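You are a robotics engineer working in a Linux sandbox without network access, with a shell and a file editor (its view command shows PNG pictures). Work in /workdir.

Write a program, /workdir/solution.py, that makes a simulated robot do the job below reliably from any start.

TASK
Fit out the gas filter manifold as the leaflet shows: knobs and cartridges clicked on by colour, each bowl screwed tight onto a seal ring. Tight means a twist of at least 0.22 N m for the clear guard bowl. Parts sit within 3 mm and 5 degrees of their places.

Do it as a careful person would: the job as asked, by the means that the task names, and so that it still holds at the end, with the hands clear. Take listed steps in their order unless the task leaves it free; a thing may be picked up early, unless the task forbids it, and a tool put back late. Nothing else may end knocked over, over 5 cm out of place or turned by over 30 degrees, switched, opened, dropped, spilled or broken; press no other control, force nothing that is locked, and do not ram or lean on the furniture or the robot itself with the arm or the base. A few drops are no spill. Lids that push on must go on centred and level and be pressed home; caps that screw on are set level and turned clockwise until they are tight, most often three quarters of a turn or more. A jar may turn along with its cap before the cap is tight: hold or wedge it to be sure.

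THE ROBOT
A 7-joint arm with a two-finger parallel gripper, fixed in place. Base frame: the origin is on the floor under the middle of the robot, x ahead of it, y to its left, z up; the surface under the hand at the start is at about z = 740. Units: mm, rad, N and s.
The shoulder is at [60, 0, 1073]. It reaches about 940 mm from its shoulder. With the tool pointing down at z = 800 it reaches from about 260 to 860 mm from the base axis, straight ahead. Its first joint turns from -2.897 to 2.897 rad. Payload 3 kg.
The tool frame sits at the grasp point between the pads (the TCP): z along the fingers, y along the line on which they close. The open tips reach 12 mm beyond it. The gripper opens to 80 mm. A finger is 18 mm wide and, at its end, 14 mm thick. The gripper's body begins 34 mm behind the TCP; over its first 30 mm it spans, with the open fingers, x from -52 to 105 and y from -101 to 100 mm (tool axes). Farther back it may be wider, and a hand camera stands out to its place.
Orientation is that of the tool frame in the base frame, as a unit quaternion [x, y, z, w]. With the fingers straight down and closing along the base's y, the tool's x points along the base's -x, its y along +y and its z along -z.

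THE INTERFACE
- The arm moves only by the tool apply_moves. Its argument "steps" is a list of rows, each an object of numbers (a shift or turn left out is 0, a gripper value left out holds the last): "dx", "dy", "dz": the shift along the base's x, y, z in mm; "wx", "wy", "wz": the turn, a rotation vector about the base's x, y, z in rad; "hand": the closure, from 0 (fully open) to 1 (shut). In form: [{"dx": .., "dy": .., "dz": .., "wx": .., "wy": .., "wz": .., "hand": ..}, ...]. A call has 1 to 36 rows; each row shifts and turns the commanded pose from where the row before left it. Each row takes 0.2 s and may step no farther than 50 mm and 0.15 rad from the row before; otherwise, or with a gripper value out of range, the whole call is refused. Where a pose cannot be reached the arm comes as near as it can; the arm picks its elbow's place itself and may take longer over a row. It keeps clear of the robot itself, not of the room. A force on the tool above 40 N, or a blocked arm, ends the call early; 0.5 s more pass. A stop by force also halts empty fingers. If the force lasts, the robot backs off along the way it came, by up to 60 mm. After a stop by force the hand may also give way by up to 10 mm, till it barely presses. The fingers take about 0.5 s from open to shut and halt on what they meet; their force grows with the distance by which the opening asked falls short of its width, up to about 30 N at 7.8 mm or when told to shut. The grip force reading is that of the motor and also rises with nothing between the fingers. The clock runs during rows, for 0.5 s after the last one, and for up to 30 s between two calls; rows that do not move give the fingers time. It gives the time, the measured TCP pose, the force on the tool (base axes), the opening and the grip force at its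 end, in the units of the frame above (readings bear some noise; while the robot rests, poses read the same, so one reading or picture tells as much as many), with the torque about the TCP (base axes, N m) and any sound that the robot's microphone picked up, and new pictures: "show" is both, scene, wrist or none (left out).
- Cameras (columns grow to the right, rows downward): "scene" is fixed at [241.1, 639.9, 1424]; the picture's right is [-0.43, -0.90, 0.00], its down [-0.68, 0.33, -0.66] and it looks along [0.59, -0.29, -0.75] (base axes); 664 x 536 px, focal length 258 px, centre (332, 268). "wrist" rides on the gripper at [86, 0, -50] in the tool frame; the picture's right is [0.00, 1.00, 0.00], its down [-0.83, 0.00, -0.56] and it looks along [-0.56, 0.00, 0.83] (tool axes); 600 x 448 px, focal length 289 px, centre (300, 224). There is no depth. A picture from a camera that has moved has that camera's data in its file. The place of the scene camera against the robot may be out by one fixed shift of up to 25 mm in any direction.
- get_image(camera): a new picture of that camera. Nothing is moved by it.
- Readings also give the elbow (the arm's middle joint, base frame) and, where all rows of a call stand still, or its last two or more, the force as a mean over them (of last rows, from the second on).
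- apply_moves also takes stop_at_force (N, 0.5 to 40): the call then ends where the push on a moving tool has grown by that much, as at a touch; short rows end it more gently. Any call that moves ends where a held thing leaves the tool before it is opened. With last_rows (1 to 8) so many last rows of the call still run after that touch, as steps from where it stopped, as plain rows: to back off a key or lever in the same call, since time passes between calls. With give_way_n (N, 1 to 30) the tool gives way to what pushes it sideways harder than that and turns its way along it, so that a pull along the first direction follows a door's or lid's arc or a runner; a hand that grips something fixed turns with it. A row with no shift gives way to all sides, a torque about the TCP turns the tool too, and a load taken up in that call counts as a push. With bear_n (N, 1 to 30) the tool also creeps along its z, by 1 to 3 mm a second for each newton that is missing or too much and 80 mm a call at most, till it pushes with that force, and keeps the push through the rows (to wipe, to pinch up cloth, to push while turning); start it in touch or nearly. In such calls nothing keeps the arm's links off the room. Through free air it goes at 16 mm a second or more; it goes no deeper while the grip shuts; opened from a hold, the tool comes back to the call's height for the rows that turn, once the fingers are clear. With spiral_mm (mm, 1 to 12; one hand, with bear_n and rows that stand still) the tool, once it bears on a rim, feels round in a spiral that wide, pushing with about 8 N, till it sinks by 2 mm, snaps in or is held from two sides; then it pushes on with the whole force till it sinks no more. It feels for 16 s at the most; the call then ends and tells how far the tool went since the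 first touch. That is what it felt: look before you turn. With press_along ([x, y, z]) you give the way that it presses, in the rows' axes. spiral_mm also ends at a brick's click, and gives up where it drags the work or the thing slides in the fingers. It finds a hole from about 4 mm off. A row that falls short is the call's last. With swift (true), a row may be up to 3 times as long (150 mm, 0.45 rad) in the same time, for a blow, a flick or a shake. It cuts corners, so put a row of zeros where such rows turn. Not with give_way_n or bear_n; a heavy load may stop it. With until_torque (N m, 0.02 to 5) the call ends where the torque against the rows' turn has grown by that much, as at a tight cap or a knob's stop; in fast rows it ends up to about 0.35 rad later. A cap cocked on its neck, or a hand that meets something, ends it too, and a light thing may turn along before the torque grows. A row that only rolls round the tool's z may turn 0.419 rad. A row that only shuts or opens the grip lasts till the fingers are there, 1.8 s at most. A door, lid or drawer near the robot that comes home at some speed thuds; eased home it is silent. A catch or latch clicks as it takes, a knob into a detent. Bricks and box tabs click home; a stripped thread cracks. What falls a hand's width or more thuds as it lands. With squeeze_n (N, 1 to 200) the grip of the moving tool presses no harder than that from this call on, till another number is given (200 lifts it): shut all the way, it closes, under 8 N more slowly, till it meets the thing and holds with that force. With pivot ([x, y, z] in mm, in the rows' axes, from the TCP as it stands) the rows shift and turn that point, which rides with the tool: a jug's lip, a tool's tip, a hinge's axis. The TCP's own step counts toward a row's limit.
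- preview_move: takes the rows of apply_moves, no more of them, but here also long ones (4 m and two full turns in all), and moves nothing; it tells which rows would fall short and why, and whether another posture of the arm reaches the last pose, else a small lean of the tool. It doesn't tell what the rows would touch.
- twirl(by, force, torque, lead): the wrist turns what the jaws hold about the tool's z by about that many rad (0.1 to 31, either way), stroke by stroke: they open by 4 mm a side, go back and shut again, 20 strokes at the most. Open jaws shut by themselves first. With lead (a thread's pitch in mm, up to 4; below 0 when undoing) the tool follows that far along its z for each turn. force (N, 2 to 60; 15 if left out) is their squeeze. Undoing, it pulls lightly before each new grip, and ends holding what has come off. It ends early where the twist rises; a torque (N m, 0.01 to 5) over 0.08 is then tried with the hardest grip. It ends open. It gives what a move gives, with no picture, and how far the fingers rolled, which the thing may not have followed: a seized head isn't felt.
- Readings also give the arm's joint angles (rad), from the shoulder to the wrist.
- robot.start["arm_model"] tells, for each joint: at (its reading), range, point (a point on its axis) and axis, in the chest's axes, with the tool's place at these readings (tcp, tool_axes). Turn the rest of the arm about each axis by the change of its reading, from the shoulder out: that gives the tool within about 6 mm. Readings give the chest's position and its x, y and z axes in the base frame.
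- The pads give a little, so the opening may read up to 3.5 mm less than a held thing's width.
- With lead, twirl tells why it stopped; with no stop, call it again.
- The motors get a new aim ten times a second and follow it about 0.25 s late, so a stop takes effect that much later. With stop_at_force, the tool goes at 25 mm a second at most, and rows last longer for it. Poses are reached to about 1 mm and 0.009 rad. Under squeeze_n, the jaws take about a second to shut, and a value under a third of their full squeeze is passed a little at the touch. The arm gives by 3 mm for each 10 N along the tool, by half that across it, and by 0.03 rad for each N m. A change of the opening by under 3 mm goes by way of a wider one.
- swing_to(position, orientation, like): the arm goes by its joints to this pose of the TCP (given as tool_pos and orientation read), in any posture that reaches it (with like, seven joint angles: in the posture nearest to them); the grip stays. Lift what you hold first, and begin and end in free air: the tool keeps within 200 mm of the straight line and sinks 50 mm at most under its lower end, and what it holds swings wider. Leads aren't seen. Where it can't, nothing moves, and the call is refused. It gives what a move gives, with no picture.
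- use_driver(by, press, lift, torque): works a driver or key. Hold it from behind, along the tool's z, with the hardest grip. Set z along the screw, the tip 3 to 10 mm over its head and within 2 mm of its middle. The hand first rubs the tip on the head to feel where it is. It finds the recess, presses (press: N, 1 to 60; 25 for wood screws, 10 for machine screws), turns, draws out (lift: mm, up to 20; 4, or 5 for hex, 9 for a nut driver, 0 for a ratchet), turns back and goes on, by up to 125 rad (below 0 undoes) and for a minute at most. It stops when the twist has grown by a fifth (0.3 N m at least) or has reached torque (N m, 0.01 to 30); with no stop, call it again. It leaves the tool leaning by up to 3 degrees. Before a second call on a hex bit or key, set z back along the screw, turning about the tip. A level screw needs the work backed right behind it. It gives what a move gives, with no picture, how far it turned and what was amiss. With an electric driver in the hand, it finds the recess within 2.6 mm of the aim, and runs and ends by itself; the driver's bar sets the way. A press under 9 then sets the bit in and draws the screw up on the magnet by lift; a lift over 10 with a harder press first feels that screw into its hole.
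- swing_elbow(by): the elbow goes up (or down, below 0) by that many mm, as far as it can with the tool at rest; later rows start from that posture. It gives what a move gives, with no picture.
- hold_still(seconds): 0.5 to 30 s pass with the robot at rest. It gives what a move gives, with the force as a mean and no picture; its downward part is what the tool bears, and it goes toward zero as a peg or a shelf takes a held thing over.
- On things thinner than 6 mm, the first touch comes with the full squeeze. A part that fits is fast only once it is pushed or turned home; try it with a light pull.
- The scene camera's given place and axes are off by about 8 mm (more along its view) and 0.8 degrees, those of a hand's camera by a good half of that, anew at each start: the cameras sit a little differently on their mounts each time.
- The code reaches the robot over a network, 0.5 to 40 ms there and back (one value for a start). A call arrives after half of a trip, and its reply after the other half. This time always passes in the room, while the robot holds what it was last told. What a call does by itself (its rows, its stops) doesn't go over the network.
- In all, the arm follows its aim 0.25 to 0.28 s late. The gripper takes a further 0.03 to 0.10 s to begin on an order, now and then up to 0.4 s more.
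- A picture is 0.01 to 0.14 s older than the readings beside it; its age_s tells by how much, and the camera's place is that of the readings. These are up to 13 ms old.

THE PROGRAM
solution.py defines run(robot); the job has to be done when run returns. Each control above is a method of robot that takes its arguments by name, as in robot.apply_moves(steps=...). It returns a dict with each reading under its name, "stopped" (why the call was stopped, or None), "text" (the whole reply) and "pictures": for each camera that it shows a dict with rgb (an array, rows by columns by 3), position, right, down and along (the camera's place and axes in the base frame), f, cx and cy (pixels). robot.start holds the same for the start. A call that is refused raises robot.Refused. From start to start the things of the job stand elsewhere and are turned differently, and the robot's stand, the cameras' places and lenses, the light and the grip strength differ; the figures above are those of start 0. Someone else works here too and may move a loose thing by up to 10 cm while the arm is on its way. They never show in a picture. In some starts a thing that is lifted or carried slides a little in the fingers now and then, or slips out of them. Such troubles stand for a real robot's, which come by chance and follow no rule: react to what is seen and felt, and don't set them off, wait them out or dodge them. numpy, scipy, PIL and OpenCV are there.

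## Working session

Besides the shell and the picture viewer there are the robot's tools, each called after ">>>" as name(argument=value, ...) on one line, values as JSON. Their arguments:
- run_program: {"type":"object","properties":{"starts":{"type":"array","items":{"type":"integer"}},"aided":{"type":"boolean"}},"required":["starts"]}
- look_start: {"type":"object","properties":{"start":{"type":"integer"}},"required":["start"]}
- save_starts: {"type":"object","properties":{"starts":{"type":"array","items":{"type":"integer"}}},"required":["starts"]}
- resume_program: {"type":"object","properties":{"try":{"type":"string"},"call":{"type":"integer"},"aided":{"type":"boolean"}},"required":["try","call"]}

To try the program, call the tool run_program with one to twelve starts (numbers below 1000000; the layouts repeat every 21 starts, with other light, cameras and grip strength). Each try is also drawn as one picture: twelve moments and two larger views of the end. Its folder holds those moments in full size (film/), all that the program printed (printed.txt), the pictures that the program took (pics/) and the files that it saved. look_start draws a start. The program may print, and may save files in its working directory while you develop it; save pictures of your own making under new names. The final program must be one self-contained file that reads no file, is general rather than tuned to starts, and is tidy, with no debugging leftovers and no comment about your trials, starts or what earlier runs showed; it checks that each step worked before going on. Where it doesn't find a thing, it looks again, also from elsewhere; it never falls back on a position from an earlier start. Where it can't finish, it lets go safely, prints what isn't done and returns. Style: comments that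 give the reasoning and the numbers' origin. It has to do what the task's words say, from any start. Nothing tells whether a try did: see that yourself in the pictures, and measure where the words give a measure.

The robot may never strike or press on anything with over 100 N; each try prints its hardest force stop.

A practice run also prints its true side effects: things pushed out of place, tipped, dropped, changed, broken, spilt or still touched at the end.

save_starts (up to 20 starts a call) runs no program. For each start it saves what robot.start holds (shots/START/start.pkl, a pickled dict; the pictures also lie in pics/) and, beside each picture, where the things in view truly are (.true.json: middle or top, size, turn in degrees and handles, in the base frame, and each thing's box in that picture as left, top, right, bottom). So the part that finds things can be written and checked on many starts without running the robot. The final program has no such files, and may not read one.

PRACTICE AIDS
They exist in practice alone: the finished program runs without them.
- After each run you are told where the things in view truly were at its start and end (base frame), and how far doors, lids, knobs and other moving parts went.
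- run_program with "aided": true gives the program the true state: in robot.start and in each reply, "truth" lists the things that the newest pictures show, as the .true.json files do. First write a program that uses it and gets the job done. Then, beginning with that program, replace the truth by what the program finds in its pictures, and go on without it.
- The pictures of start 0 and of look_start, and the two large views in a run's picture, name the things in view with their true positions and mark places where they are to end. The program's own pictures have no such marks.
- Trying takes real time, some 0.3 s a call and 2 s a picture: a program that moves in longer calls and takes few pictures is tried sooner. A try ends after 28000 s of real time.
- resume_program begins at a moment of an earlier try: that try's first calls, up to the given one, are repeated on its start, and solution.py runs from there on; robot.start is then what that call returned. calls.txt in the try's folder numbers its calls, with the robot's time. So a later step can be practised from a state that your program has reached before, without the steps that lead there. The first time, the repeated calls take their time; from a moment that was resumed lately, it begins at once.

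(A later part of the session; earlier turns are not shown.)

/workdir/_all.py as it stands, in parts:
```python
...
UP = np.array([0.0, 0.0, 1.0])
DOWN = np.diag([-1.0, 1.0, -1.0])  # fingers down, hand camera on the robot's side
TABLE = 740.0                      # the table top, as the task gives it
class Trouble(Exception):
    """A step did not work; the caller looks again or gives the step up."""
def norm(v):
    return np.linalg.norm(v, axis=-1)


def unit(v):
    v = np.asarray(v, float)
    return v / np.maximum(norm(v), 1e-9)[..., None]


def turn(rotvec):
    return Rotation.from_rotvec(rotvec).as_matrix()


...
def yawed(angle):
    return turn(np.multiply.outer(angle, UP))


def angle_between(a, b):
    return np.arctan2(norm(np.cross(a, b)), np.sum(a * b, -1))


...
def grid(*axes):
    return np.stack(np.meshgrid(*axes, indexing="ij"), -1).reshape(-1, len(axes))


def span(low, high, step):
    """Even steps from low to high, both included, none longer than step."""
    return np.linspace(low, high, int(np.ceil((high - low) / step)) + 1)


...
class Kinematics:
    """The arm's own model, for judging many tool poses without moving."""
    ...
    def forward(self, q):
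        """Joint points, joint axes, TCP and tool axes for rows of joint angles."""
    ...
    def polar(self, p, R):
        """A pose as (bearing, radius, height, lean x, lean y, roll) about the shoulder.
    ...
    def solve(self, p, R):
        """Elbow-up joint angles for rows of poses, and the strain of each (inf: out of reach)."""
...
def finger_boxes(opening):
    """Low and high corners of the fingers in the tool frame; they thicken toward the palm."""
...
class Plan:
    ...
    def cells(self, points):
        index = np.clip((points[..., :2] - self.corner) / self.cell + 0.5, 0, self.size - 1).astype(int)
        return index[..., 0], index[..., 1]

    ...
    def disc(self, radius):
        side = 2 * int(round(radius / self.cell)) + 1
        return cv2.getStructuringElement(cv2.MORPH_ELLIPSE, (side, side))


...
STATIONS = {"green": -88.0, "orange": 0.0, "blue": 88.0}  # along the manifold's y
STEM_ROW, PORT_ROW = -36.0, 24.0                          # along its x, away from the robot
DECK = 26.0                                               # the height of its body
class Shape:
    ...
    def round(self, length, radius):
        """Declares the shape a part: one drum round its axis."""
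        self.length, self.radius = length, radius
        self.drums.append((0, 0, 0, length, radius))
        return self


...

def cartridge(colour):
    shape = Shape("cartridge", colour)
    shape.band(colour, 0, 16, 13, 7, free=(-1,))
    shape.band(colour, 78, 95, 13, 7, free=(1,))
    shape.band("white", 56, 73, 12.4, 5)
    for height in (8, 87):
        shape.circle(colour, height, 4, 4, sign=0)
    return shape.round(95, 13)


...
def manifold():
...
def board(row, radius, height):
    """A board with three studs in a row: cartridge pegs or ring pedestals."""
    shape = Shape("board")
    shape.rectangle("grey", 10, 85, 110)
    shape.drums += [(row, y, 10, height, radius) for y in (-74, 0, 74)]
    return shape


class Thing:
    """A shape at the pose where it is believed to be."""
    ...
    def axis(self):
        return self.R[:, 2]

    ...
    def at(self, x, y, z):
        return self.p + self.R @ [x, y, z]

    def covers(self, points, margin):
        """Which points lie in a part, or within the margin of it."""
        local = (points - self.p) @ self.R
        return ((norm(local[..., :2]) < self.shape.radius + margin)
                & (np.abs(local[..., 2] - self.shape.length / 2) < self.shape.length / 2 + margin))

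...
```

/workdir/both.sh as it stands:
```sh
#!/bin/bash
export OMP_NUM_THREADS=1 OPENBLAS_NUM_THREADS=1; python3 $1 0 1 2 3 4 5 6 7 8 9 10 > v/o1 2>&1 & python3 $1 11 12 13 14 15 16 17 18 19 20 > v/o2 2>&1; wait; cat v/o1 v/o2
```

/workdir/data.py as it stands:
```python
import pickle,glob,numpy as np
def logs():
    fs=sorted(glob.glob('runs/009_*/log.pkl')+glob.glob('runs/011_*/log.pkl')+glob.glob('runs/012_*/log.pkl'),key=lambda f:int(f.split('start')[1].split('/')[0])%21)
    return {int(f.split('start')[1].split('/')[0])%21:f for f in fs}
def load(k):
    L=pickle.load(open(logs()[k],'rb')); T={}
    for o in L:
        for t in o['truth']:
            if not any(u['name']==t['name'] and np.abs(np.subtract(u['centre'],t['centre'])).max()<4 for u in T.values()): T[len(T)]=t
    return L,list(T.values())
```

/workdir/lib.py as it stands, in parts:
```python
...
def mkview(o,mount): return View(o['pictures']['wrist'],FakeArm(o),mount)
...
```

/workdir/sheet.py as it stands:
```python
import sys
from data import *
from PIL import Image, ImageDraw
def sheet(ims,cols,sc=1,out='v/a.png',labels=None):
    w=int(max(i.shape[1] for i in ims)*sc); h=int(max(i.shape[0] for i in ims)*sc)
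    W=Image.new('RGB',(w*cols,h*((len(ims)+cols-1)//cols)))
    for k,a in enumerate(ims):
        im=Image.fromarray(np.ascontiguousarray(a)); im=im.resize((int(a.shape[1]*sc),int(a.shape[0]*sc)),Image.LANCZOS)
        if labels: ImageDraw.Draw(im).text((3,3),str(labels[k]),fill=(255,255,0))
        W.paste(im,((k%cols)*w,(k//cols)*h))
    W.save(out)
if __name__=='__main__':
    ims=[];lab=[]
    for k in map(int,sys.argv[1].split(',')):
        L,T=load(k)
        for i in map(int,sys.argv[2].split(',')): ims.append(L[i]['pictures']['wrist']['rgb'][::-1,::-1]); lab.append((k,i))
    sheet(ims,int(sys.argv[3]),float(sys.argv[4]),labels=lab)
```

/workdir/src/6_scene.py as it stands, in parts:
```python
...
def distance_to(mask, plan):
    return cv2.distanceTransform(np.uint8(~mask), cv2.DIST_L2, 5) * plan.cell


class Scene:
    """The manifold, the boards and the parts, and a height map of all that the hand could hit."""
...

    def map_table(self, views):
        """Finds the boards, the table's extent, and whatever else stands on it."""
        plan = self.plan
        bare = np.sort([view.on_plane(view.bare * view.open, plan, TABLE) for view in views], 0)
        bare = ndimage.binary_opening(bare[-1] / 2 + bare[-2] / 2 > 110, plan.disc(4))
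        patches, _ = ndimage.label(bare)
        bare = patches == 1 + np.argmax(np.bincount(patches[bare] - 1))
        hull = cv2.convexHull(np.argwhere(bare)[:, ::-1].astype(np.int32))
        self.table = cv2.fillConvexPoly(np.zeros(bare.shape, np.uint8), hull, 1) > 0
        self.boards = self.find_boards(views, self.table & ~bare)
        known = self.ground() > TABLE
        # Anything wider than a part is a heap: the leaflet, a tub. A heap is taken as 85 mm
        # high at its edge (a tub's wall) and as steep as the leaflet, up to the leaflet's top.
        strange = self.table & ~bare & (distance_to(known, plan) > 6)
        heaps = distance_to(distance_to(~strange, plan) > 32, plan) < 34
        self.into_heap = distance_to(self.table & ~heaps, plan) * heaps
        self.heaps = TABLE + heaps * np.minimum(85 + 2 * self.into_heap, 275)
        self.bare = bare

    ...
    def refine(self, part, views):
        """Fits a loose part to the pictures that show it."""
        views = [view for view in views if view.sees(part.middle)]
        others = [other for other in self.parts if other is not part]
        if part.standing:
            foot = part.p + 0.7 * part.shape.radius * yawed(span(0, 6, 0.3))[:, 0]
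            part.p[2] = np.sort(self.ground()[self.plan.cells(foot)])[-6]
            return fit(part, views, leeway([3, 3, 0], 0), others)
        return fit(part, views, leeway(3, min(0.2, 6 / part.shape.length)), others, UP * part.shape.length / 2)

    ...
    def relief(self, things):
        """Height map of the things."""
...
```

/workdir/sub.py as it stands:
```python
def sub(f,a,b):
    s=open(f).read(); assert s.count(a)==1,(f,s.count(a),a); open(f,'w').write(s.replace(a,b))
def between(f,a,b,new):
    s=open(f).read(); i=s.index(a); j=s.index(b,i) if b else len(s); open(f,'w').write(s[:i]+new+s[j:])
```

```bash
cd /workdir; df -h . | tail -1; du -sh runs; ls runs | tail -5; cat > src/7_hand.py <<'E'
# ---------------------------------------------------------------------------
# Choosing grips and places that keep the hand clear
# ---------------------------------------------------------------------------

GAP = 6.5     # between an open finger and the part: twice what eye and arm may be out together
HOVER = 110   # from this far above its goal the camera has the goal in the middle of the picture
SPINS = yawed(np.arange(24) * np.pi / 12)

# Where the pads take a part, the best first: heights along its axis, and how far beyond
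# the TCP that point lies. The tips end 12.3 beyond it, so 11 picks a ring off the table.
HOLDS = {"knob": ((8.5, 12), (6.5, 9)), "ring": ((2,), (8.3, 9.5, 11.2)),
         "cartridge": ((82, 47), (3, 7)), "bowl": ((108, 60), (2, 6))}


def box_skin(low, high, step):
    points = grid(*(span(a, b, step) for a, b in zip(low, high)))
    return points[((points == low) | (points == high)).any(1)]


# Palm, its back, a plug, the camera with its bracket and the last link, as the
# scene camera shows them. Each is taken 4 mm larger, since it swings wider than the tips.
BODY = np.concatenate([box_skin(np.subtract(low, 4), np.add(high, 4), 11) for low, high in (
    ((-24, -102, -50), (24, 102, -34)), ((-32, -104, -100), (32, 104, -50)), ((-53, -22, -70), (-20, 22, -43)),
    ((70, -20, -90), (97, 20, -45)), ((25, -20, -90), (114, 20, -55)), ((-50, -95, -170), (50, 50, -100)))])
WRIST = 50 * unit(box_skin((-1, -1, -1), (1, 1, 1), 0.7))


def hand_skin(opening):
    return np.concatenate([BODY, *(box_skin(low, high, 4) for low, high in finger_boxes(opening))])


def opening_for(shape):
    return 2 * (shape.radius + GAP)


def frame_along(axes):
    """Frames with these z axes and a level y axis."""
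    y = unit(np.cross(UP, axes + [1e-6, 0, 0]))
    return np.stack([np.cross(y, axes), y, axes], -1)


def grips_for(shape):
    """The ways to hold a part, as its poses in the tool frame, with a cost for each.

    The pads close square to the axis; the fingers may lie at any slant to it.
    """
    grips, costs = [], []
    heights, depths = HOLDS[shape.kind]
    for slant, height, depth in grid(np.arange(-11, 13) * np.pi / 12, heights, depths):
        R = turn([0, slant, 0]) @ DOWN
        grip = Thing(shape, depth * UP - height * R[:, 2], R)
        if not grip.covers(BODY, 0).any() and (shape.kind != "ring" or abs(slant) < 0.3):
            lever = abs(height - shape.length / 2) * abs(np.sin(slant))  # lets the weight twist it in the pads
            grips.append(grip)
            costs.append(lever / 80 + 0.1 * (depth - depths[0]) + 0.1 * (height != heights[0]))
    return grips, np.array(costs)


class Planner:
    """Judges hand poses against a height map of everything but the part being handled.

    The hand always comes and goes straight up, so a pose that is clear has a clear way too.
    """

    def __init__(self, scene, model, part=None):
        self.scene, self.model, self.plan, self.part = scene, model, scene.plan, part
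        self.heights = np.maximum(scene.relief([scene.manifold, *scene.boards, *scene.others(part)]), scene.heaps)
        # Sideways room: 3 mm is needed, 12 is welcome, and 30 is kept while travelling.
        self.widened = {room: cv2.dilate(self.heights, self.plan.disc(room)) for room in (3, 12, 30)}

    def depths(self, skin, p, R, room):
        """How deep each point of a skin lies in the widened map, for rows of poses."""
        points = p[:, None] + skin @ R.transpose(0, 2, 1)
        return self.widened[room][self.plan.cells(points)] - points[..., 2]

    def wrist_depth(self, q):
        joints = self.model.forward(q)[0]
        balls = np.stack([(joints[:, 3] + 2 * joints[:, 5]) / 3, joints[:, 5], joints[:, 6]], 1)
        points = (balls[:, :, None] + WRIST).reshape(len(q), -1, 3)
        return (self.widened[30][self.plan.cells(points)] - points[..., 2]).max(1) + 25

    def judge(self, p, R, drop):
        """Cost of rows of hand poses. drop: how far above its pose the fingers may be stopped."""
        skin = hand_skin(opening_for(self.part.shape))
        sunk = self.depths(skin, p, R, 3).max(1)
        cost, free = np.full(len(p), np.inf), sunk < drop
        if free.any():
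            p, R = p[free], R[free]
            q, strain = self.model.solve(p, R)
            crowded = np.sum(self.depths(skin, p, R, 12) > 3, 1)
            cost[free] = (strain + self.model.solve(p + HOVER * UP, R)[1] + np.where(self.wrist_depth(q) > 0, np.inf, 0)
                          + np.sqrt(crowded) / 8 + 0.1 * np.maximum(sunk[free] + 2, 0)
                          + 2 * (1 + R[:, 2, 2]) + 3 * np.abs(R[:, 2, 1]) + 0.1 * np.abs(q[:, 6]))
        return cost

    def reach(self, grips, p, R, drop):
        """For each grip (rows) and each pose of the part (columns): the least cost, and the tool's axes for it."""
        grip_p, grip_R = np.array([grip.p for grip in grips]), np.array([grip.R.T for grip in grips])
        tool_R = (R[:, None] @ SPINS) @ grip_R[:, None, None]
        tool_p = p[:, None] - np.einsum("gksij,gj->gksi", tool_R, grip_p)
        # Beyond 0.9 rad of lean the palm comes lower than the tips; the pads close about level.
        tried = np.argwhere((tool_R[..., 2, 2] < -np.cos(0.9)) & (np.abs(tool_R[..., 2, 1]) < 0.27))
        cost = np.full(tool_p.shape[:3], np.inf)
        for first in range(0, len(tried), 400):
            some = tuple(tried[first:first + 400].T)
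            cost[some] = self.judge(tool_p[some], tool_R[some], drop)
        best = cost.argmin(2)[..., None, None, None]
        return cost.min(2), np.take_along_axis(tool_R, best, 2)[:, :, 0]

    def spots(self):
        """Up to three roomy places on the bare table, half way out, where the arm is nimblest."""
        room = distance_to((self.heights > TABLE) | ~self.scene.bare, self.plan)
        points = self.plan.points(np.indices(room.shape).transpose(1, 2, 0))
        merit = (np.minimum(room, 110) - 0.25 * np.abs(norm(points - self.model.shoulder[:2]) - 500)
                 - 0.05 * norm(points - self.scene.manifold.p[:2]))
        merit[room < self.part.shape.length / 2 + 25] = -np.inf
        spots = []
        while len(spots) < 3 and np.isfinite(merit.max()):
            spots.append(np.r_[points[np.unravel_index(merit.argmax(), merit.shape)], TABLE])
            merit[norm(points - spots[-1][:2]) < 70] = -np.inf
        return np.reshape(spots, (-1, 3))

    def goals(self, grips, seat):
        """Yields where the part can go, the best first: its name and poses, and the costs and tool axes by grip."""
        shape, spots = self.part.shape, self.spots()
        slant = np.array([angle_between(grip.axis, -UP) for grip in grips])
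        if seat:
            cost, tool = self.reach(grips, seat.p[None], seat.R[None], 3)
            cost[slant > (0.1 if shape.kind == "bowl" else 0.3)] = np.inf  # the wrist turns a bowl about its own axis
            yield "seat", seat.p[None], seat.R[None], cost, tool
        upright = np.tile(np.eye(3), (len(spots), 1, 1))
        cost, tool = self.reach(grips, spots, upright, 5)
        yield "stand", spots, upright, cost + 0.1 * np.arange(len(spots)), tool
        if shape.kind != "ring":
            R = np.tile(frame_along(SPINS[::2, 0]), (len(spots), 1, 1))
            p = np.repeat(spots, 12, 0) + shape.radius * UP - shape.length / 2 * R[:, :, 2]
            cost, tool = self.reach(grips, p, R, 3)
            rights, extra = grips_for(shape)  # it is laid so that the next grip can stand it up
            rights = [grip for grip, more in zip(rights, extra) if angle_between(grip.axis, -UP) < 0.9]
            yield "lay", p, R, cost + self.reach(rights, p, R, -1)[0].min(0), tool

    def choose_grip(self, seat):
        """The grip and the tool's axes that bring the part furthest toward its seat, or None."""
        part = self.part
        grips, costs = grips_for(part.shape)
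        cost, tool = self.reach(grips, part.p[None], frame_along(part.axis)[None], -0.8)
        costs, possible = costs + cost[:, 0], np.flatnonzero(np.isfinite(cost[:, 0]))
        if len(possible):
            for *_, onward, _ in self.goals([grips[k] for k in possible], seat if part.standing else None):
                total = costs[possible] + onward.min(1, initial=np.inf)
                if np.isfinite(total.min()):
                    best = possible[total.argmin()]
                    return grips[best], tool[best, 0]
        return None

    def choose_goal(self, grip, seat):
        """For the grip as it is: the goal's name, the part's pose there and the tool's axes."""
        for name, p, R, cost, tool in self.goals([grip], seat):
            if np.isfinite(cost).any():
                best = cost[0].argmin()
                return name, Thing(grip.shape, p[best], R[best]), tool[0, best]
        raise Trouble(f"there is no place to put the {self.part}")


E
python3 - <<'E'
from sub import *
sub('src/6_scene.py','''        others = [other for other in self.parts if other is not part]
''','''        others = self.others(part)
''')
sub('src/6_scene.py','''    def map_table(self, views):''','''    def others(self, part):
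        return [other for other in self.parts if other is not part]

    def map_table(self, views):''')
E
cat > mk_scenes.py <<'E'
from lib import *
cal=pickle.load(open('cal.pkl','rb'))
for k in map(int,sys.argv[1:]):
    L,T=load(k); mount,p,R=cal[k]; rng=np.random.default_rng(0)
    V=[mkview(o,mount) for o in L[-13:]]
    S=Scene(Thing(manifold(),p,R),rng); S.map_table(V)
    st={a:b for a,b in L[0].items() if a not in('pictures','truth')}
    pickle.dump(dict(start=st,table=S.table,into_heap=np.float32(S.into_heap),heaps=np.float32(S.heaps),bare=S.bare,boards=[(b.shape.drums[0][0],b.shape.drums[0][4],b.shape.drums[0][3],b.p,b.R) for b in S.boards]),open(f'v/scene{k}.pkl','wb'))
E
./both.sh mk_scenes.py
cat > t_plan.py <<'E'
from lib import *
cal=pickle.load(open('cal.pkl','rb'))
def scene(k):
    d=pickle.load(open(f'v/scene{k}.pkl','rb')); mount,p,R=cal[k]
    S=Scene(Thing(manifold(),p,R),np.random.default_rng(0))
    for a in('table','into_heap','heaps','bare'): setattr(S,a,d[a])
    S.boards=[Thing(board(a,b,c),p,R) for a,b,c,p,R in d['boards']]
    for a,c,p,R in pickle.load(open(f'v/parts{k}.pkl','rb')):
        if a=='board': continue
        t=Thing({'knob':knob,'cartridge':cartridge}[a](c) if c else {'bowl':bowl,'ring':ring}[a](),p,R)
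        if t.axis[2]>0.97: t.standing=True; t.R=np.eye(3); t.p[2]=758 if a=='ring' else t.p[2]
        S.parts.append(t)
    return S,Kinematics(d['start'])
SEAT={'knob':(STEM_ROW,DECK+6),'ring':(PORT_ROW,DECK),'cartridge':(PORT_ROW,DECK+12),'bowl':(PORT_ROW,DECK+4)}
def desc(K,p,R):
    po=K.polar(p,R); q,s=K.solve(p[None],R[None])
    return f"R{po[1]:.0f} out{-po[4]:.1f} sd{po[3]:.1f} roll{po[5]:.1f} s{s[0]:.1f}"
if __name__=='__main__':
  for k in map(int,sys.argv[1:]):
    S,K=scene(k); t0=time.time(); out=[]
    if k==0:
        b=[q for q in S.parts if q.shape.kind=='bowl' and not q.standing][0]; todo=[(b,None)]
    else: todo=[]
    for kind in SEAT:
        for (c,y),q in zip(STATIONS.items(),[q for q in S.parts if q.shape.kind==kind]):
            todo.append((q,Thing(q.shape,S.manifold.at(SEAT[kind][0],y,SEAT[kind][1]),S.manifold.R)))
    for q,seat in todo:
        for it in range(4):
            P=Planner(S,K,q); g=P.choose_grip(seat)
            if g is None: out.append(f'   !! {q} no grip'); break
            grip,R=g; name,goal,R2=P.choose_goal(grip,seat if q.standing else None)
            sl=np.degrees(np.arctan2(-grip.axis[0],-grip.axis[2])); h=-grip.p[0]/grip.axis[0] if abs(grip.axis[0])>.01 else grip.p[2]
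            if name!='seat' or abs(sl)>1:
                l=(goal.middle-S.manifold.p)@S.manifold.R
                out.append(f"   {q} slant {sl:.0f} h{h:.0f} [{desc(K,q.p-R@grip.p,R)}] -> {name} ({l[0]:.0f},{l[1]:.0f}) [{desc(K,goal.p-R2@grip.p,R2)}]")
            q.p,q.R,q.standing=goal.p,goal.R,name!='lay'
            if name=='seat' or seat is None: break
        else: out.append(f'   !! {q} loops')
    print(k,round(time.time()-t0),'s'); print('\n'.join(out),flush=True)
E
./both.sh t_plan.py | grep -v '^$'
```

```text
/dev/vda        252G  2.0G   80G   3% /
490M	runs
012_start37
012_start38
012_start39
012_start40
012_start41
0 24 s
   bowl slant -105 h60 [R665 out-0.2 sd-0.2 roll0.9 s0.0] -> lay (-152,109) [R544 out0.1 sd0.3 roll-1.8 s0.1]
   orange knob slant -15 h12 [R474 out-0.3 sd0.0 roll-0.1 s0.0] -> seat (-36,0) [R578 out-0.3 sd-0.0 roll0.1 s0.0]
   ring slant 15 h2 [R795 out0.3 sd-0.0 roll-0.2 s0.0] -> seat (24,88) [R670 out0.1 sd-0.2 roll-1.1 s0.0]
   !! green cartridge no grip
   bowl slant 30 h108 [R860 out0.5 sd-0.0 roll-0.0 s0.0] -> stand (-152,-45) [R453 out-0.0 sd0.5 roll1.6 s0.0]
   bowl slant -45 h108 [R894 out0.7 sd-0.3 roll2.8 s0.5] -> stand (-152,-45) [R454 out-0.8 sd-0.0 roll0.0 s0.0]
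   bowl slant 45 h108 [R557 out-0.2 sd-0.7 roll1.3 s0.0] -> stand (-150,40) [R500 out-0.1 sd0.8 roll1.7 s0.0]
1 22 s
   green knob slant -15 h12 [R412 out-0.2 sd-0.1 roll0.4 s0.0] -> seat (-36,-88) [R481 out-0.3 sd0.0 roll-0.0 s0.0]
   orange knob slant -15 h12 [R419 out-0.1 sd-0.3 roll1.3 s0.1] -> seat (-36,0) [R512 out-0.3 sd-0.0 roll0.1 s0.0]
   blue knob slant -30 h12 [R435 out-0.1 sd0.5 roll-1.3 s0.0] -> stand (-151,107) [R478 out-0.5 sd-0.0 roll0.0 s0.0]
   blue knob slant -15 h12 [R475 out-0.3 sd-0.0 roll0.0 s0.0] -> seat (-36,88) [R554 out-0.3 sd-0.1 roll0.2 s0.0]
   ring slant 15 h2 [R599 out0.1 sd-0.2 roll-1.1 s0.1] -> seat (24,-88) [R539 out-0.1 sd0.2 roll2.1 s0.0]
   ring slant 15 h2 [R721 out0.1 sd-0.2 roll-1.2 s0.0] -> seat (24,0) [R565 out-0.0 sd0.3 roll1.7 s0.0]
   ring slant 15 h2 [R657 out0.2 sd-0.2 roll-0.9 s0.0] -> seat (24,88) [R603 out0.1 sd-0.2 roll-1.1 s0.1]
2 20 s
   green knob slant -15 h12 [R550 out-0.3 sd-0.0 roll0.1 s0.0] -> seat (-36,-88) [R472 out-0.3 sd-0.0 roll0.1 s0.0]
   orange knob slant -15 h12 [R385 out-0.2 sd0.1 roll-0.5 s0.0] -> seat (-36,-0) [R492 out-0.3 sd0.0 roll-0.1 s0.0]
   blue knob slant -15 h12 [R408 out-0.3 sd-0.0 roll0.1 s0.0] -> seat (-36,88) [R527 out-0.3 sd-0.0 roll0.0 s0.0]
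   ring slant -15 h2 [R578 out0.0 sd-0.3 roll1.6 s0.0] -> seat (24,-88) [R532 out-0.2 sd0.2 roll-0.6 s0.0]
3 30 s
   green knob slant -15 h12 [R543 out-0.2 sd0.2 roll-0.7 s0.0] -> seat (-36,-88) [R471 out-0.2 sd0.1 roll-0.4 s0.0]
   orange knob slant -45 h12 [R377 out-0.3 sd-0.1 roll0.2 s0.0] -> stand (-151,108) [R446 out-0.5 sd-0.6 roll0.9 s0.0]
   orange knob slant -15 h12 [R444 out-0.3 sd-0.0 roll0.1 s0.0] -> seat (-36,-0) [R493 out-0.3 sd0.0 roll-0.1 s0.0]
   blue knob slant -15 h12 [R445 out0.1 sd-0.3 roll1.9 s0.4] -> seat (-36,88) [R529 out-0.3 sd-0.0 roll0.0 s0.0]
   bowl slant 15 h108 [R811 out0.3 sd0.0 roll0.0 s0.0] -> stand (-151,108) [R442 out0.0 sd0.3 roll1.4 s0.0]
   bowl slant 105 h60 [R793 out0.2 sd-0.1 roll-0.6 s0.0] -> lay (-140,-512) [R498 out0.1 sd0.3 roll1.3 s0.3]
   bowl slant 45 h108 [R514 out-0.3 sd-0.7 roll1.2 s0.0] -> stand (-151,108) [R442 out-0.1 sd0.8 roll1.7 s0.0]
4 22 s
   blue knob slant -15 h12 [R545 out-0.2 sd0.2 roll-0.9 s0.0] -> seat (-36,88) [R573 out-0.3 sd-0.0 roll0.1 s0.0]
   ring slant 15 h2 [R605 out0.2 sd-0.2 roll-0.9 s0.2] -> seat (24,-88) [R593 out-0.2 sd0.2 roll2.3 s0.0]
   ring slant 15 h2 [R648 out0.1 sd-0.3 roll-1.3 s0.0] -> seat (24,0) [R605 out-0.1 sd0.2 roll2.2 s0.0]
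   blue cartridge slant 75 h47 [R701 out-0.3 sd-0.1 roll0.3 s0.0] -> lay (-153,116) [R478 out-0.1 sd-0.3 roll1.3 s0.0]
   blue cartridge slant 45 h82 [R489 out-0.3 sd-0.7 roll1.2 s0.0] -> stand (-153,116) [R479 out-0.2 sd0.8 roll1.9 s0.0]
   !! bowl no grip
5 18 s
   !! orange knob no grip
   blue knob slant -15 h12 [R480 out-0.3 sd-0.0 roll0.1 s0.0] -> seat (-36,88) [R586 out-0.3 sd-0.0 roll0.1 s0.0]
   !! green cartridge no grip
   bowl slant 15 h108 [R835 out0.3 sd-0.0 roll-0.1 s0.1] -> stand (-151,89) [R482 out0.1 sd0.3 roll1.3 s0.0]
   bowl slant 105 h60 [R816 out0.2 sd0.1 roll0.7 s0.3] -> lay (-151,19) [R451 out0.0 sd0.3 roll1.4 s0.3]
   bowl slant 45 h108 [R460 out-0.2 sd-0.8 roll1.3 s0.0] -> stand (-151,89) [R483 out-0.2 sd0.8 roll1.8 s0.0]
6 30 s
   orange knob slant -105 h8 [R407 out-0.3 sd0.0 roll-0.1 s0.0] -> lay (-152,110) [R543 out0.1 sd0.3 roll-1.8 s0.1]
   orange knob slant 75 h8 [R543 out-0.1 sd-0.3 roll1.3 s0.0] -> lay (-152,110) [R544 out-0.2 sd-0.2 roll0.8 s0.0]
   orange knob slant 75 h8 [R544 out-0.2 sd-0.2 roll0.8 s0.0] -> lay (-152,110) [R544 out-0.2 sd-0.2 roll0.8 s0.0]
   orange knob slant 75 h8 [R544 out-0.2 sd-0.2 roll0.8 s0.0] -> lay (-152,110) [R544 out-0.2 sd-0.2 roll0.8 s0.0]
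   !! orange knob loops
   blue knob slant -15 h12 [R474 out0.1 sd0.2 roll-2.0 s0.5] -> seat (-36,88) [R622 out-0.3 sd0.0 roll-0.1 s0.0]
   ring slant 15 h2 [R730 out0.3 sd-0.0 roll-0.1 s0.0] -> seat (24,88) [R671 out-0.1 sd0.3 roll1.8 s0.0]
   !! bowl no grip
7 28 s
   green knob slant -15 h12 [R450 out-0.2 sd-0.1 roll0.5 s0.0] -> seat (-36,-88) [R529 out-0.2 sd-0.1 roll0.5 s0.0]
   orange knob slant -45 h12 [R417 out-0.2 sd-0.0 roll0.1 s0.0] -> stand (-151,89) [R502 out-0.3 sd-0.7 roll1.2 s0.0]
   blue knob slant -15 h12 [R398 out-0.3 sd0.0 roll-0.0 s0.0] -> seat (-36,88) [R597 out-0.3 sd0.0 roll-0.0 s0.0]
   bowl slant 30 h108 [R851 out0.5 sd0.0 roll0.1 s0.0] -> stand (-151,89) [R500 out0.1 sd0.5 roll1.5 s0.0]
   bowl slant -45 h108 [R901 out0.8 sd-0.2 roll2.9 s0.8] -> stand (-151,89) [R501 out-0.8 sd0.1 roll-0.1 s0.0]
8 37 s
   green knob slant -15 h12 [R556 out-0.1 sd0.2 roll-1.0 s0.0] -> seat (-36,-88) [R539 out-0.3 sd0.0 roll-0.1 s0.0]
   orange knob slant -45 h12 [R436 out-0.2 sd-0.0 roll0.1 s0.0] -> stand (-152,86) [R480 out-0.2 sd-0.8 roll1.3 s0.0]
   orange knob slant -15 h12 [R480 out-0.3 sd-0.0 roll0.0 s0.0] -> seat (-36,-0) [R555 out-0.3 sd0.0 roll-0.0 s0.0]
   !! ring no grip
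   ring slant -15 h2 [R656 out-0.2 sd-0.1 roll0.6 s0.0] -> seat (24,-0) [R614 out-0.2 sd-0.1 roll0.5 s0.0]
   ring slant -15 h2 [R706 out0.1 sd-0.3 roll1.8 s0.0] -> seat (24,88) [R641 out-0.2 sd0.2 roll-0.6 s0.0]
   green cartridge slant 90 h47 [R661 out-0.0 sd-0.0 roll0.1 s0.0] -> lay (-152,86) [R478 out0.0 sd-0.0 roll1.8 s0.3]
   green cartridge slant 45 h82 [R469 out0.1 sd-0.8 roll1.8 s0.4] -> stand (-152,86) [R478 out-0.0 sd0.8 roll1.6 s0.1]
   bowl slant -15 h108 [R806 out0.2 sd-0.2 roll2.3 s0.0] -> stand (-152,86) [R479 out-0.3 sd-0.0 roll0.0 s0.0]
9 28 s
   green knob slant -30 h12 [R563 out0.0 sd0.5 roll-1.7 s0.0] -> stand (-151,93) [R505 out-0.5 sd0.1 roll-0.1 s0.0]
   green knob slant -15 h12 [R502 out-0.3 sd0.0 roll-0.1 s0.0] -> seat (-36,-88) [R531 out-0.3 sd-0.0 roll0.0 s0.0]
   !! orange knob no grip
   blue knob slant -15 h12 [R449 out-0.3 sd-0.0 roll0.0 s0.0] -> seat (-36,88) [R596 out-0.3 sd-0.0 roll0.0 s0.0]
   ring slant -15 h2 [R654 out0.1 sd-0.3 roll1.8 s0.0] -> seat (24,-0) [R614 out-0.2 sd-0.2 roll0.7 s0.0]
   ring slant -15 h2 [R709 out-0.1 sd-0.2 roll1.0 s0.0] -> seat (24,88) [R650 out-0.3 sd-0.0 roll0.0 s0.0]
   bowl slant -45 h108 [R906 out0.7 sd-0.2 roll2.8 s1.1] -> stand (-151,93) [R502 out-0.8 sd0.1 roll-0.1 s0.0]
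   bowl slant 15 h108 [R808 out0.2 sd0.1 roll0.4 s0.0] -> stand (-151,93) [R500 out0.1 sd0.2 roll1.2 s0.0]
10 28 s
   orange knob slant 15 h8 [R578 out0.2 sd-0.1 roll-0.6 s0.6] -> seat (-36,0) [R649 out0.1 sd-0.2 roll-1.0 s0.0]
   blue knob slant -30 h12 [R588 out-0.0 sd-0.0 roll0.4 s0.0] -> stand (-152,-168) [R521 out-0.5 sd0.1 roll-0.2 s0.0]
   ring slant 15 h2 [R760 out0.3 sd0.0 roll0.0 s0.0] -> seat (24,-88) [R693 out0.2 sd0.2 roll0.7 s0.0]
   bowl slant 30 h108 [R856 out0.5 sd0.0 roll0.1 s0.0] -> stand (-152,-168) [R517 out0.1 sd0.5 roll1.3 s0.0]
   bowl slant 30 h108 [R858 out0.5 sd0.0 roll0.0 s0.0] -> stand (-152,-168) [R517 out0.1 sd0.5 roll1.3 s0.0]
   !! bowl no grip
11 35 s
   green knob slant -15 h12 [R509 out-0.0 sd0.3 roll-1.5 s0.0] -> seat (-36,-88) [R521 out-0.3 sd-0.0 roll0.1 s0.0]
   orange knob slant 15 h12 [R500 out0.2 sd-0.2 roll-0.9 s0.6] -> seat (-36,-0) [R539 out0.0 sd0.3 roll1.5 s0.0]
   blue knob slant -90 h8 [R431 out-0.0 sd-0.0 roll0.2 s0.4] -> lay (-152,102) [R477 out0.0 sd-0.0 roll-1.6 s0.3]
   blue knob slant 75 h8 [R477 out-0.0 sd-0.3 roll1.5 s0.1] -> lay (-152,102) [R477 out-0.0 sd-0.3 roll1.5 s0.1]
   blue knob slant 75 h8 [R477 out-0.0 sd-0.3 roll1.5 s0.1] -> lay (-152,102) [R477 out-0.0 sd-0.3 roll1.5 s0.1]
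   blue knob slant 75 h8 [R477 out-0.0 sd-0.3 roll1.5 s0.1] -> lay (-152,102) [R477 out-0.0 sd-0.3 roll1.5 s0.1]
   !! blue knob loops
   ring slant -15 h2 [R658 out-0.1 sd-0.3 roll1.3 s0.0] -> seat (24,0) [R599 out-0.3 sd-0.1 roll0.2 s0.0]
   bowl slant 105 h60 [R840 out0.3 sd-0.0 roll0.8 s0.2] -> lay (-152,-6) [R428 out-0.0 sd0.3 roll1.7 s0.1]
   bowl slant 45 h108 [R423 out0.0 sd-0.8 roll1.6 s0.2] -> stand (-152,-6) [R428 out-0.1 sd0.8 roll1.7 s0.0]
12 30 s
   orange knob slant 30 h12 [R487 out0.2 sd0.5 roll1.1 s0.4] -> stand (-151,75) [R499 out0.2 sd0.5 roll1.3 s0.2]
   blue knob slant 15 h12 [R531 out0.2 sd0.2 roll0.7 s0.7] -> seat (-36,88) [R605 out0.1 sd0.2 roll1.1 s0.0]
   bowl slant 15 h108 [R828 out0.3 sd0.0 roll0.0 s0.0] -> stand (-151,75) [R500 out0.1 sd0.2 roll1.2 s0.0]
   bowl slant 105 h60 [R848 out0.3 sd0.1 roll-0.6 s0.7] -> lay (-151,75) [R500 out0.1 sd0.2 roll1.2 s0.3]
   bowl slant 45 h108 [R518 out-0.3 sd-0.7 roll1.2 s0.0] -> stand (-151,75) [R500 out-0.2 sd0.8 roll1.8 s0.0]
13 22 s
   green knob slant -15 h12 [R501 out-0.1 sd0.2 roll1.9 s0.0] -> stand (-151,99) [R501 out-0.3 sd0.0 roll-0.0 s0.0]
   green knob slant -15 h12 [R501 out-0.3 sd0.0 roll-0.0 s0.0] -> seat (-36,-88) [R497 out-0.3 sd-0.0 roll0.2 s0.0]
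   orange knob slant -15 h12 [R334 out-0.3 sd0.0 roll-0.1 s0.4] -> seat (-36,-0) [R534 out-0.3 sd-0.0 roll0.0 s0.0]
   ring slant -15 h2 [R724 out-0.2 sd-0.2 roll0.6 s0.0] -> seat (24,-88) [R556 out-0.3 sd0.0 roll-0.0 s0.0]
   ring slant 15 h2 [R655 out0.2 sd-0.2 roll-0.9 s0.0] -> seat (24,0) [R587 out-0.1 sd0.2 roll2.2 s0.0]
   !! ring no grip
   orange cartridge slant 45 h82 [R609 out-0.4 sd0.7 roll-1.1 s0.0] -> stand (-151,99) [R505 out-0.8 sd0.2 roll2.9 s0.0]
   bowl slant 30 h108 [R860 out0.5 sd0.0 roll0.1 s0.0] -> stand (-151,99) [R500 out0.0 sd0.5 roll1.6 s0.0]
14 23 s
   !! orange knob no grip
   blue knob slant -15 h12 [R544 out-0.2 sd0.2 roll-0.9 s0.0] -> seat (-36,88) [R566 out-0.2 sd-0.1 roll0.4 s0.0]
   !! ring no grip
   bowl slant 15 h108 [R826 out0.3 sd0.0 roll0.1 s0.0] -> stand (-151,87) [R457 out0.0 sd0.3 roll1.4 s0.0]
15 40 s
   orange knob slant -105 h8 [R487 out-0.3 sd-0.1 roll0.5 s0.0] -> lay (-152,77) [R500 out0.0 sd0.3 roll-1.7 s0.2]
   orange knob slant 75 h8 [R500 out-0.0 sd-0.3 roll1.5 s0.0] -> lay (-152,77) [R500 out-0.0 sd-0.3 roll1.5 s0.0]
   orange knob slant 75 h8 [R500 out-0.0 sd-0.3 roll1.5 s0.0] -> lay (-152,77) [R500 out-0.0 sd-0.3 roll1.5 s0.0]
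   orange knob slant 75 h8 [R500 out-0.0 sd-0.3 roll1.5 s0.0] -> lay (-152,77) [R500 out-0.0 sd-0.3 roll1.5 s0.0]
   !! orange knob loops
   blue knob slant -30 h12 [R523 out-0.0 sd-0.0 roll0.4 s0.1] -> stand (-151,-27) [R475 out-0.5 sd-0.1 roll0.1 s0.0]
   blue knob slant -15 h12 [R474 out-0.3 sd-0.0 roll0.1 s0.0] -> seat (-36,88) [R614 out-0.2 sd-0.1 roll0.5 s0.0]
   ring slant 15 h2 [R621 out0.1 sd-0.2 roll-1.1 s0.0] -> seat (24,88) [R667 out0.2 sd-0.2 roll-0.8 s0.0]
   bowl slant 30 h108 [R862 out0.5 sd0.1 roll0.1 s0.0] -> stand (-151,-27) [R472 out-0.1 sd0.5 roll1.7 s0.0]
   bowl slant 105 h60 [R831 out0.3 sd0.1 roll-0.6 s0.0] -> lay (-148,-512) [R621 out0.1 sd-0.2 roll-1.1 s0.0]
   bowl slant 45 h108 [R645 out-0.4 sd0.7 roll-1.0 s0.0] -> stand (-151,-27) [R472 out-0.1 sd0.8 roll1.7 s0.0]
16 19 s
   orange knob slant -15 h12 [R425 out-0.3 sd-0.0 roll0.0 s0.0] -> seat (-36,0) [R557 out-0.3 sd0.0 roll-0.1 s0.0]
   ring slant -15 h2 [R646 out0.0 sd-0.3 roll1.6 s0.0] -> seat (24,-0) [R614 out-0.3 sd-0.0 roll0.2 s0.0]
   bowl slant -30 h108 [R861 out0.5 sd-0.2 roll2.7 s0.0] -> stand (-152,95) [R502 out-0.5 sd0.1 roll-0.1 s0.0]
17 23 s
   orange knob slant -15 h12 [R443 out-0.3 sd-0.0 roll0.0 s0.0] -> seat (-36,-0) [R543 out-0.3 sd-0.0 roll0.1 s0.0]
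   blue knob slant -15 h12 [R458 out-0.3 sd0.0 roll-0.1 s0.0] -> seat (-36,88) [R566 out-0.3 sd0.0 roll-0.1 s0.0]
   ring slant 15 h2 [R689 out0.2 sd0.2 roll0.8 s0.0] -> seat (24,-88) [R594 out-0.3 sd0.1 roll2.9 s0.0]
   bowl slant 105 h60 [R839 out0.3 sd0.1 roll-0.5 s0.2] -> lay (-151,41) [R440 out0.0 sd0.3 roll1.5 s0.2]
   bowl slant 45 h108 [R446 out-0.1 sd-0.8 roll1.4 s0.0] -> stand (-151,111) [R468 out-0.2 sd0.7 roll1.9 s0.0]
18 35 s
   green knob slant -15 h12 [R521 out-0.3 sd-0.0 roll0.1 s0.0] -> seat (-36,-88) [R496 out-0.3 sd0.0 roll-0.1 s0.0]
   blue knob slant -15 h12 [R394 out0.1 sd0.2 roll-2.0 s1.2] -> seat (-36,88) [R582 out-0.3 sd0.0 roll-0.1 s0.0]
   bowl slant -30 h108 [R841 out0.5 sd-0.2 roll2.8 s0.0] -> stand (-151,97) [R501 out-0.5 sd0.0 roll-0.0 s0.0]
   bowl slant 45 h108 [R909 out0.8 sd-0.1 roll-0.1 s1.3] -> stand (-151,97) [R501 out-0.2 sd0.8 roll1.8 s0.0]
19 37 s
   green knob slant -15 h12 [R465 out-0.3 sd-0.0 roll0.1 s0.0] -> seat (-36,-88) [R546 out-0.3 sd-0.0 roll0.1 s0.0]
   orange knob slant -15 h12 [R447 out-0.3 sd-0.0 roll0.1 s0.0] -> seat (-36,-0) [R570 out-0.3 sd0.0 roll-0.1 s0.0]
   ring slant 15 h2 [R654 out0.2 sd0.2 roll0.8 s0.1] -> seat (24,-88) [R606 out-0.3 sd-0.0 roll3.2 s0.0]
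   !! ring no grip
   blue cartridge slant 75 h47 [R647 out-0.3 sd-0.0 roll0.2 s0.0] -> lay (-151,76) [R500 out-0.1 sd-0.2 roll1.2 s0.0]
   blue cartridge slant 45 h82 [R514 out-0.3 sd-0.7 roll1.2 s0.0] -> stand (-151,76) [R500 out0.0 sd0.8 roll1.5 s0.1]
   bowl slant 30 h108 [R848 out0.5 sd0.2 roll0.4 s0.0] -> stand (-151,76) [R500 out0.0 sd0.5 roll1.5 s0.0]
   bowl slant -105 h60 [R801 out0.2 sd-0.1 roll2.6 s0.0] -> lay (-152,-66) [R438 out-0.0 sd-0.3 roll1.5 s0.2]
   bowl slant 45 h108 [R438 out-0.1 sd0.8 roll-1.5 s0.1] -> stand (-151,76) [R501 out-0.2 sd0.8 roll1.8 s0.0]
20 22 s
   ring slant 15 h2 [R657 out0.2 sd0.2 roll0.8 s0.1] -> seat (24,-88) [R589 out-0.1 sd0.2 roll2.2 s0.0]
   ring slant 15 h2 [R700 out0.2 sd-0.2 roll-0.9 s0.0] -> seat (24,88) [R647 out-0.0 sd0.3 roll1.6 s0.0]
   orange cartridge slant 15 h82 [R647 out0.2 sd0.2 roll0.7 s0.0] -> seat (24,0) [R611 out0.2 sd0.2 roll0.7 s0.0]
   bowl slant 45 h108 [R893 out0.7 sd0.4 roll0.5 s0.7] -> stand (-152,88) [R498 out-0.1 sd0.8 roll1.7 s0.0]
```

```bash
cd /workdir; cat > t_map.py <<'E'
from t_plan import *
ims=[]
for k in map(int,sys.argv[1:]):
    S,K=scene(k); P=Planner(S,K,None)
    g=grid(np.arange(330,-300,-1.5),np.arange(560,-560,-1.5),[0]); w=S.manifold.p+g@S.manifold.R.T
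    h=P.heights[S.plan.cells(w)].reshape(420,-1)-TABLE
    im=cv2.applyColorMap(np.uint8(np.sqrt(np.clip(h,0,275)/275)*255),cv2.COLORMAP_TURBO)[...,::-1].copy()
    ims.append(im)
sheet(ims,2,labels=sys.argv[1:])
E
python3 t_map.py 0 4 5 6 8 10 13 14
```

```text
(no output)
```

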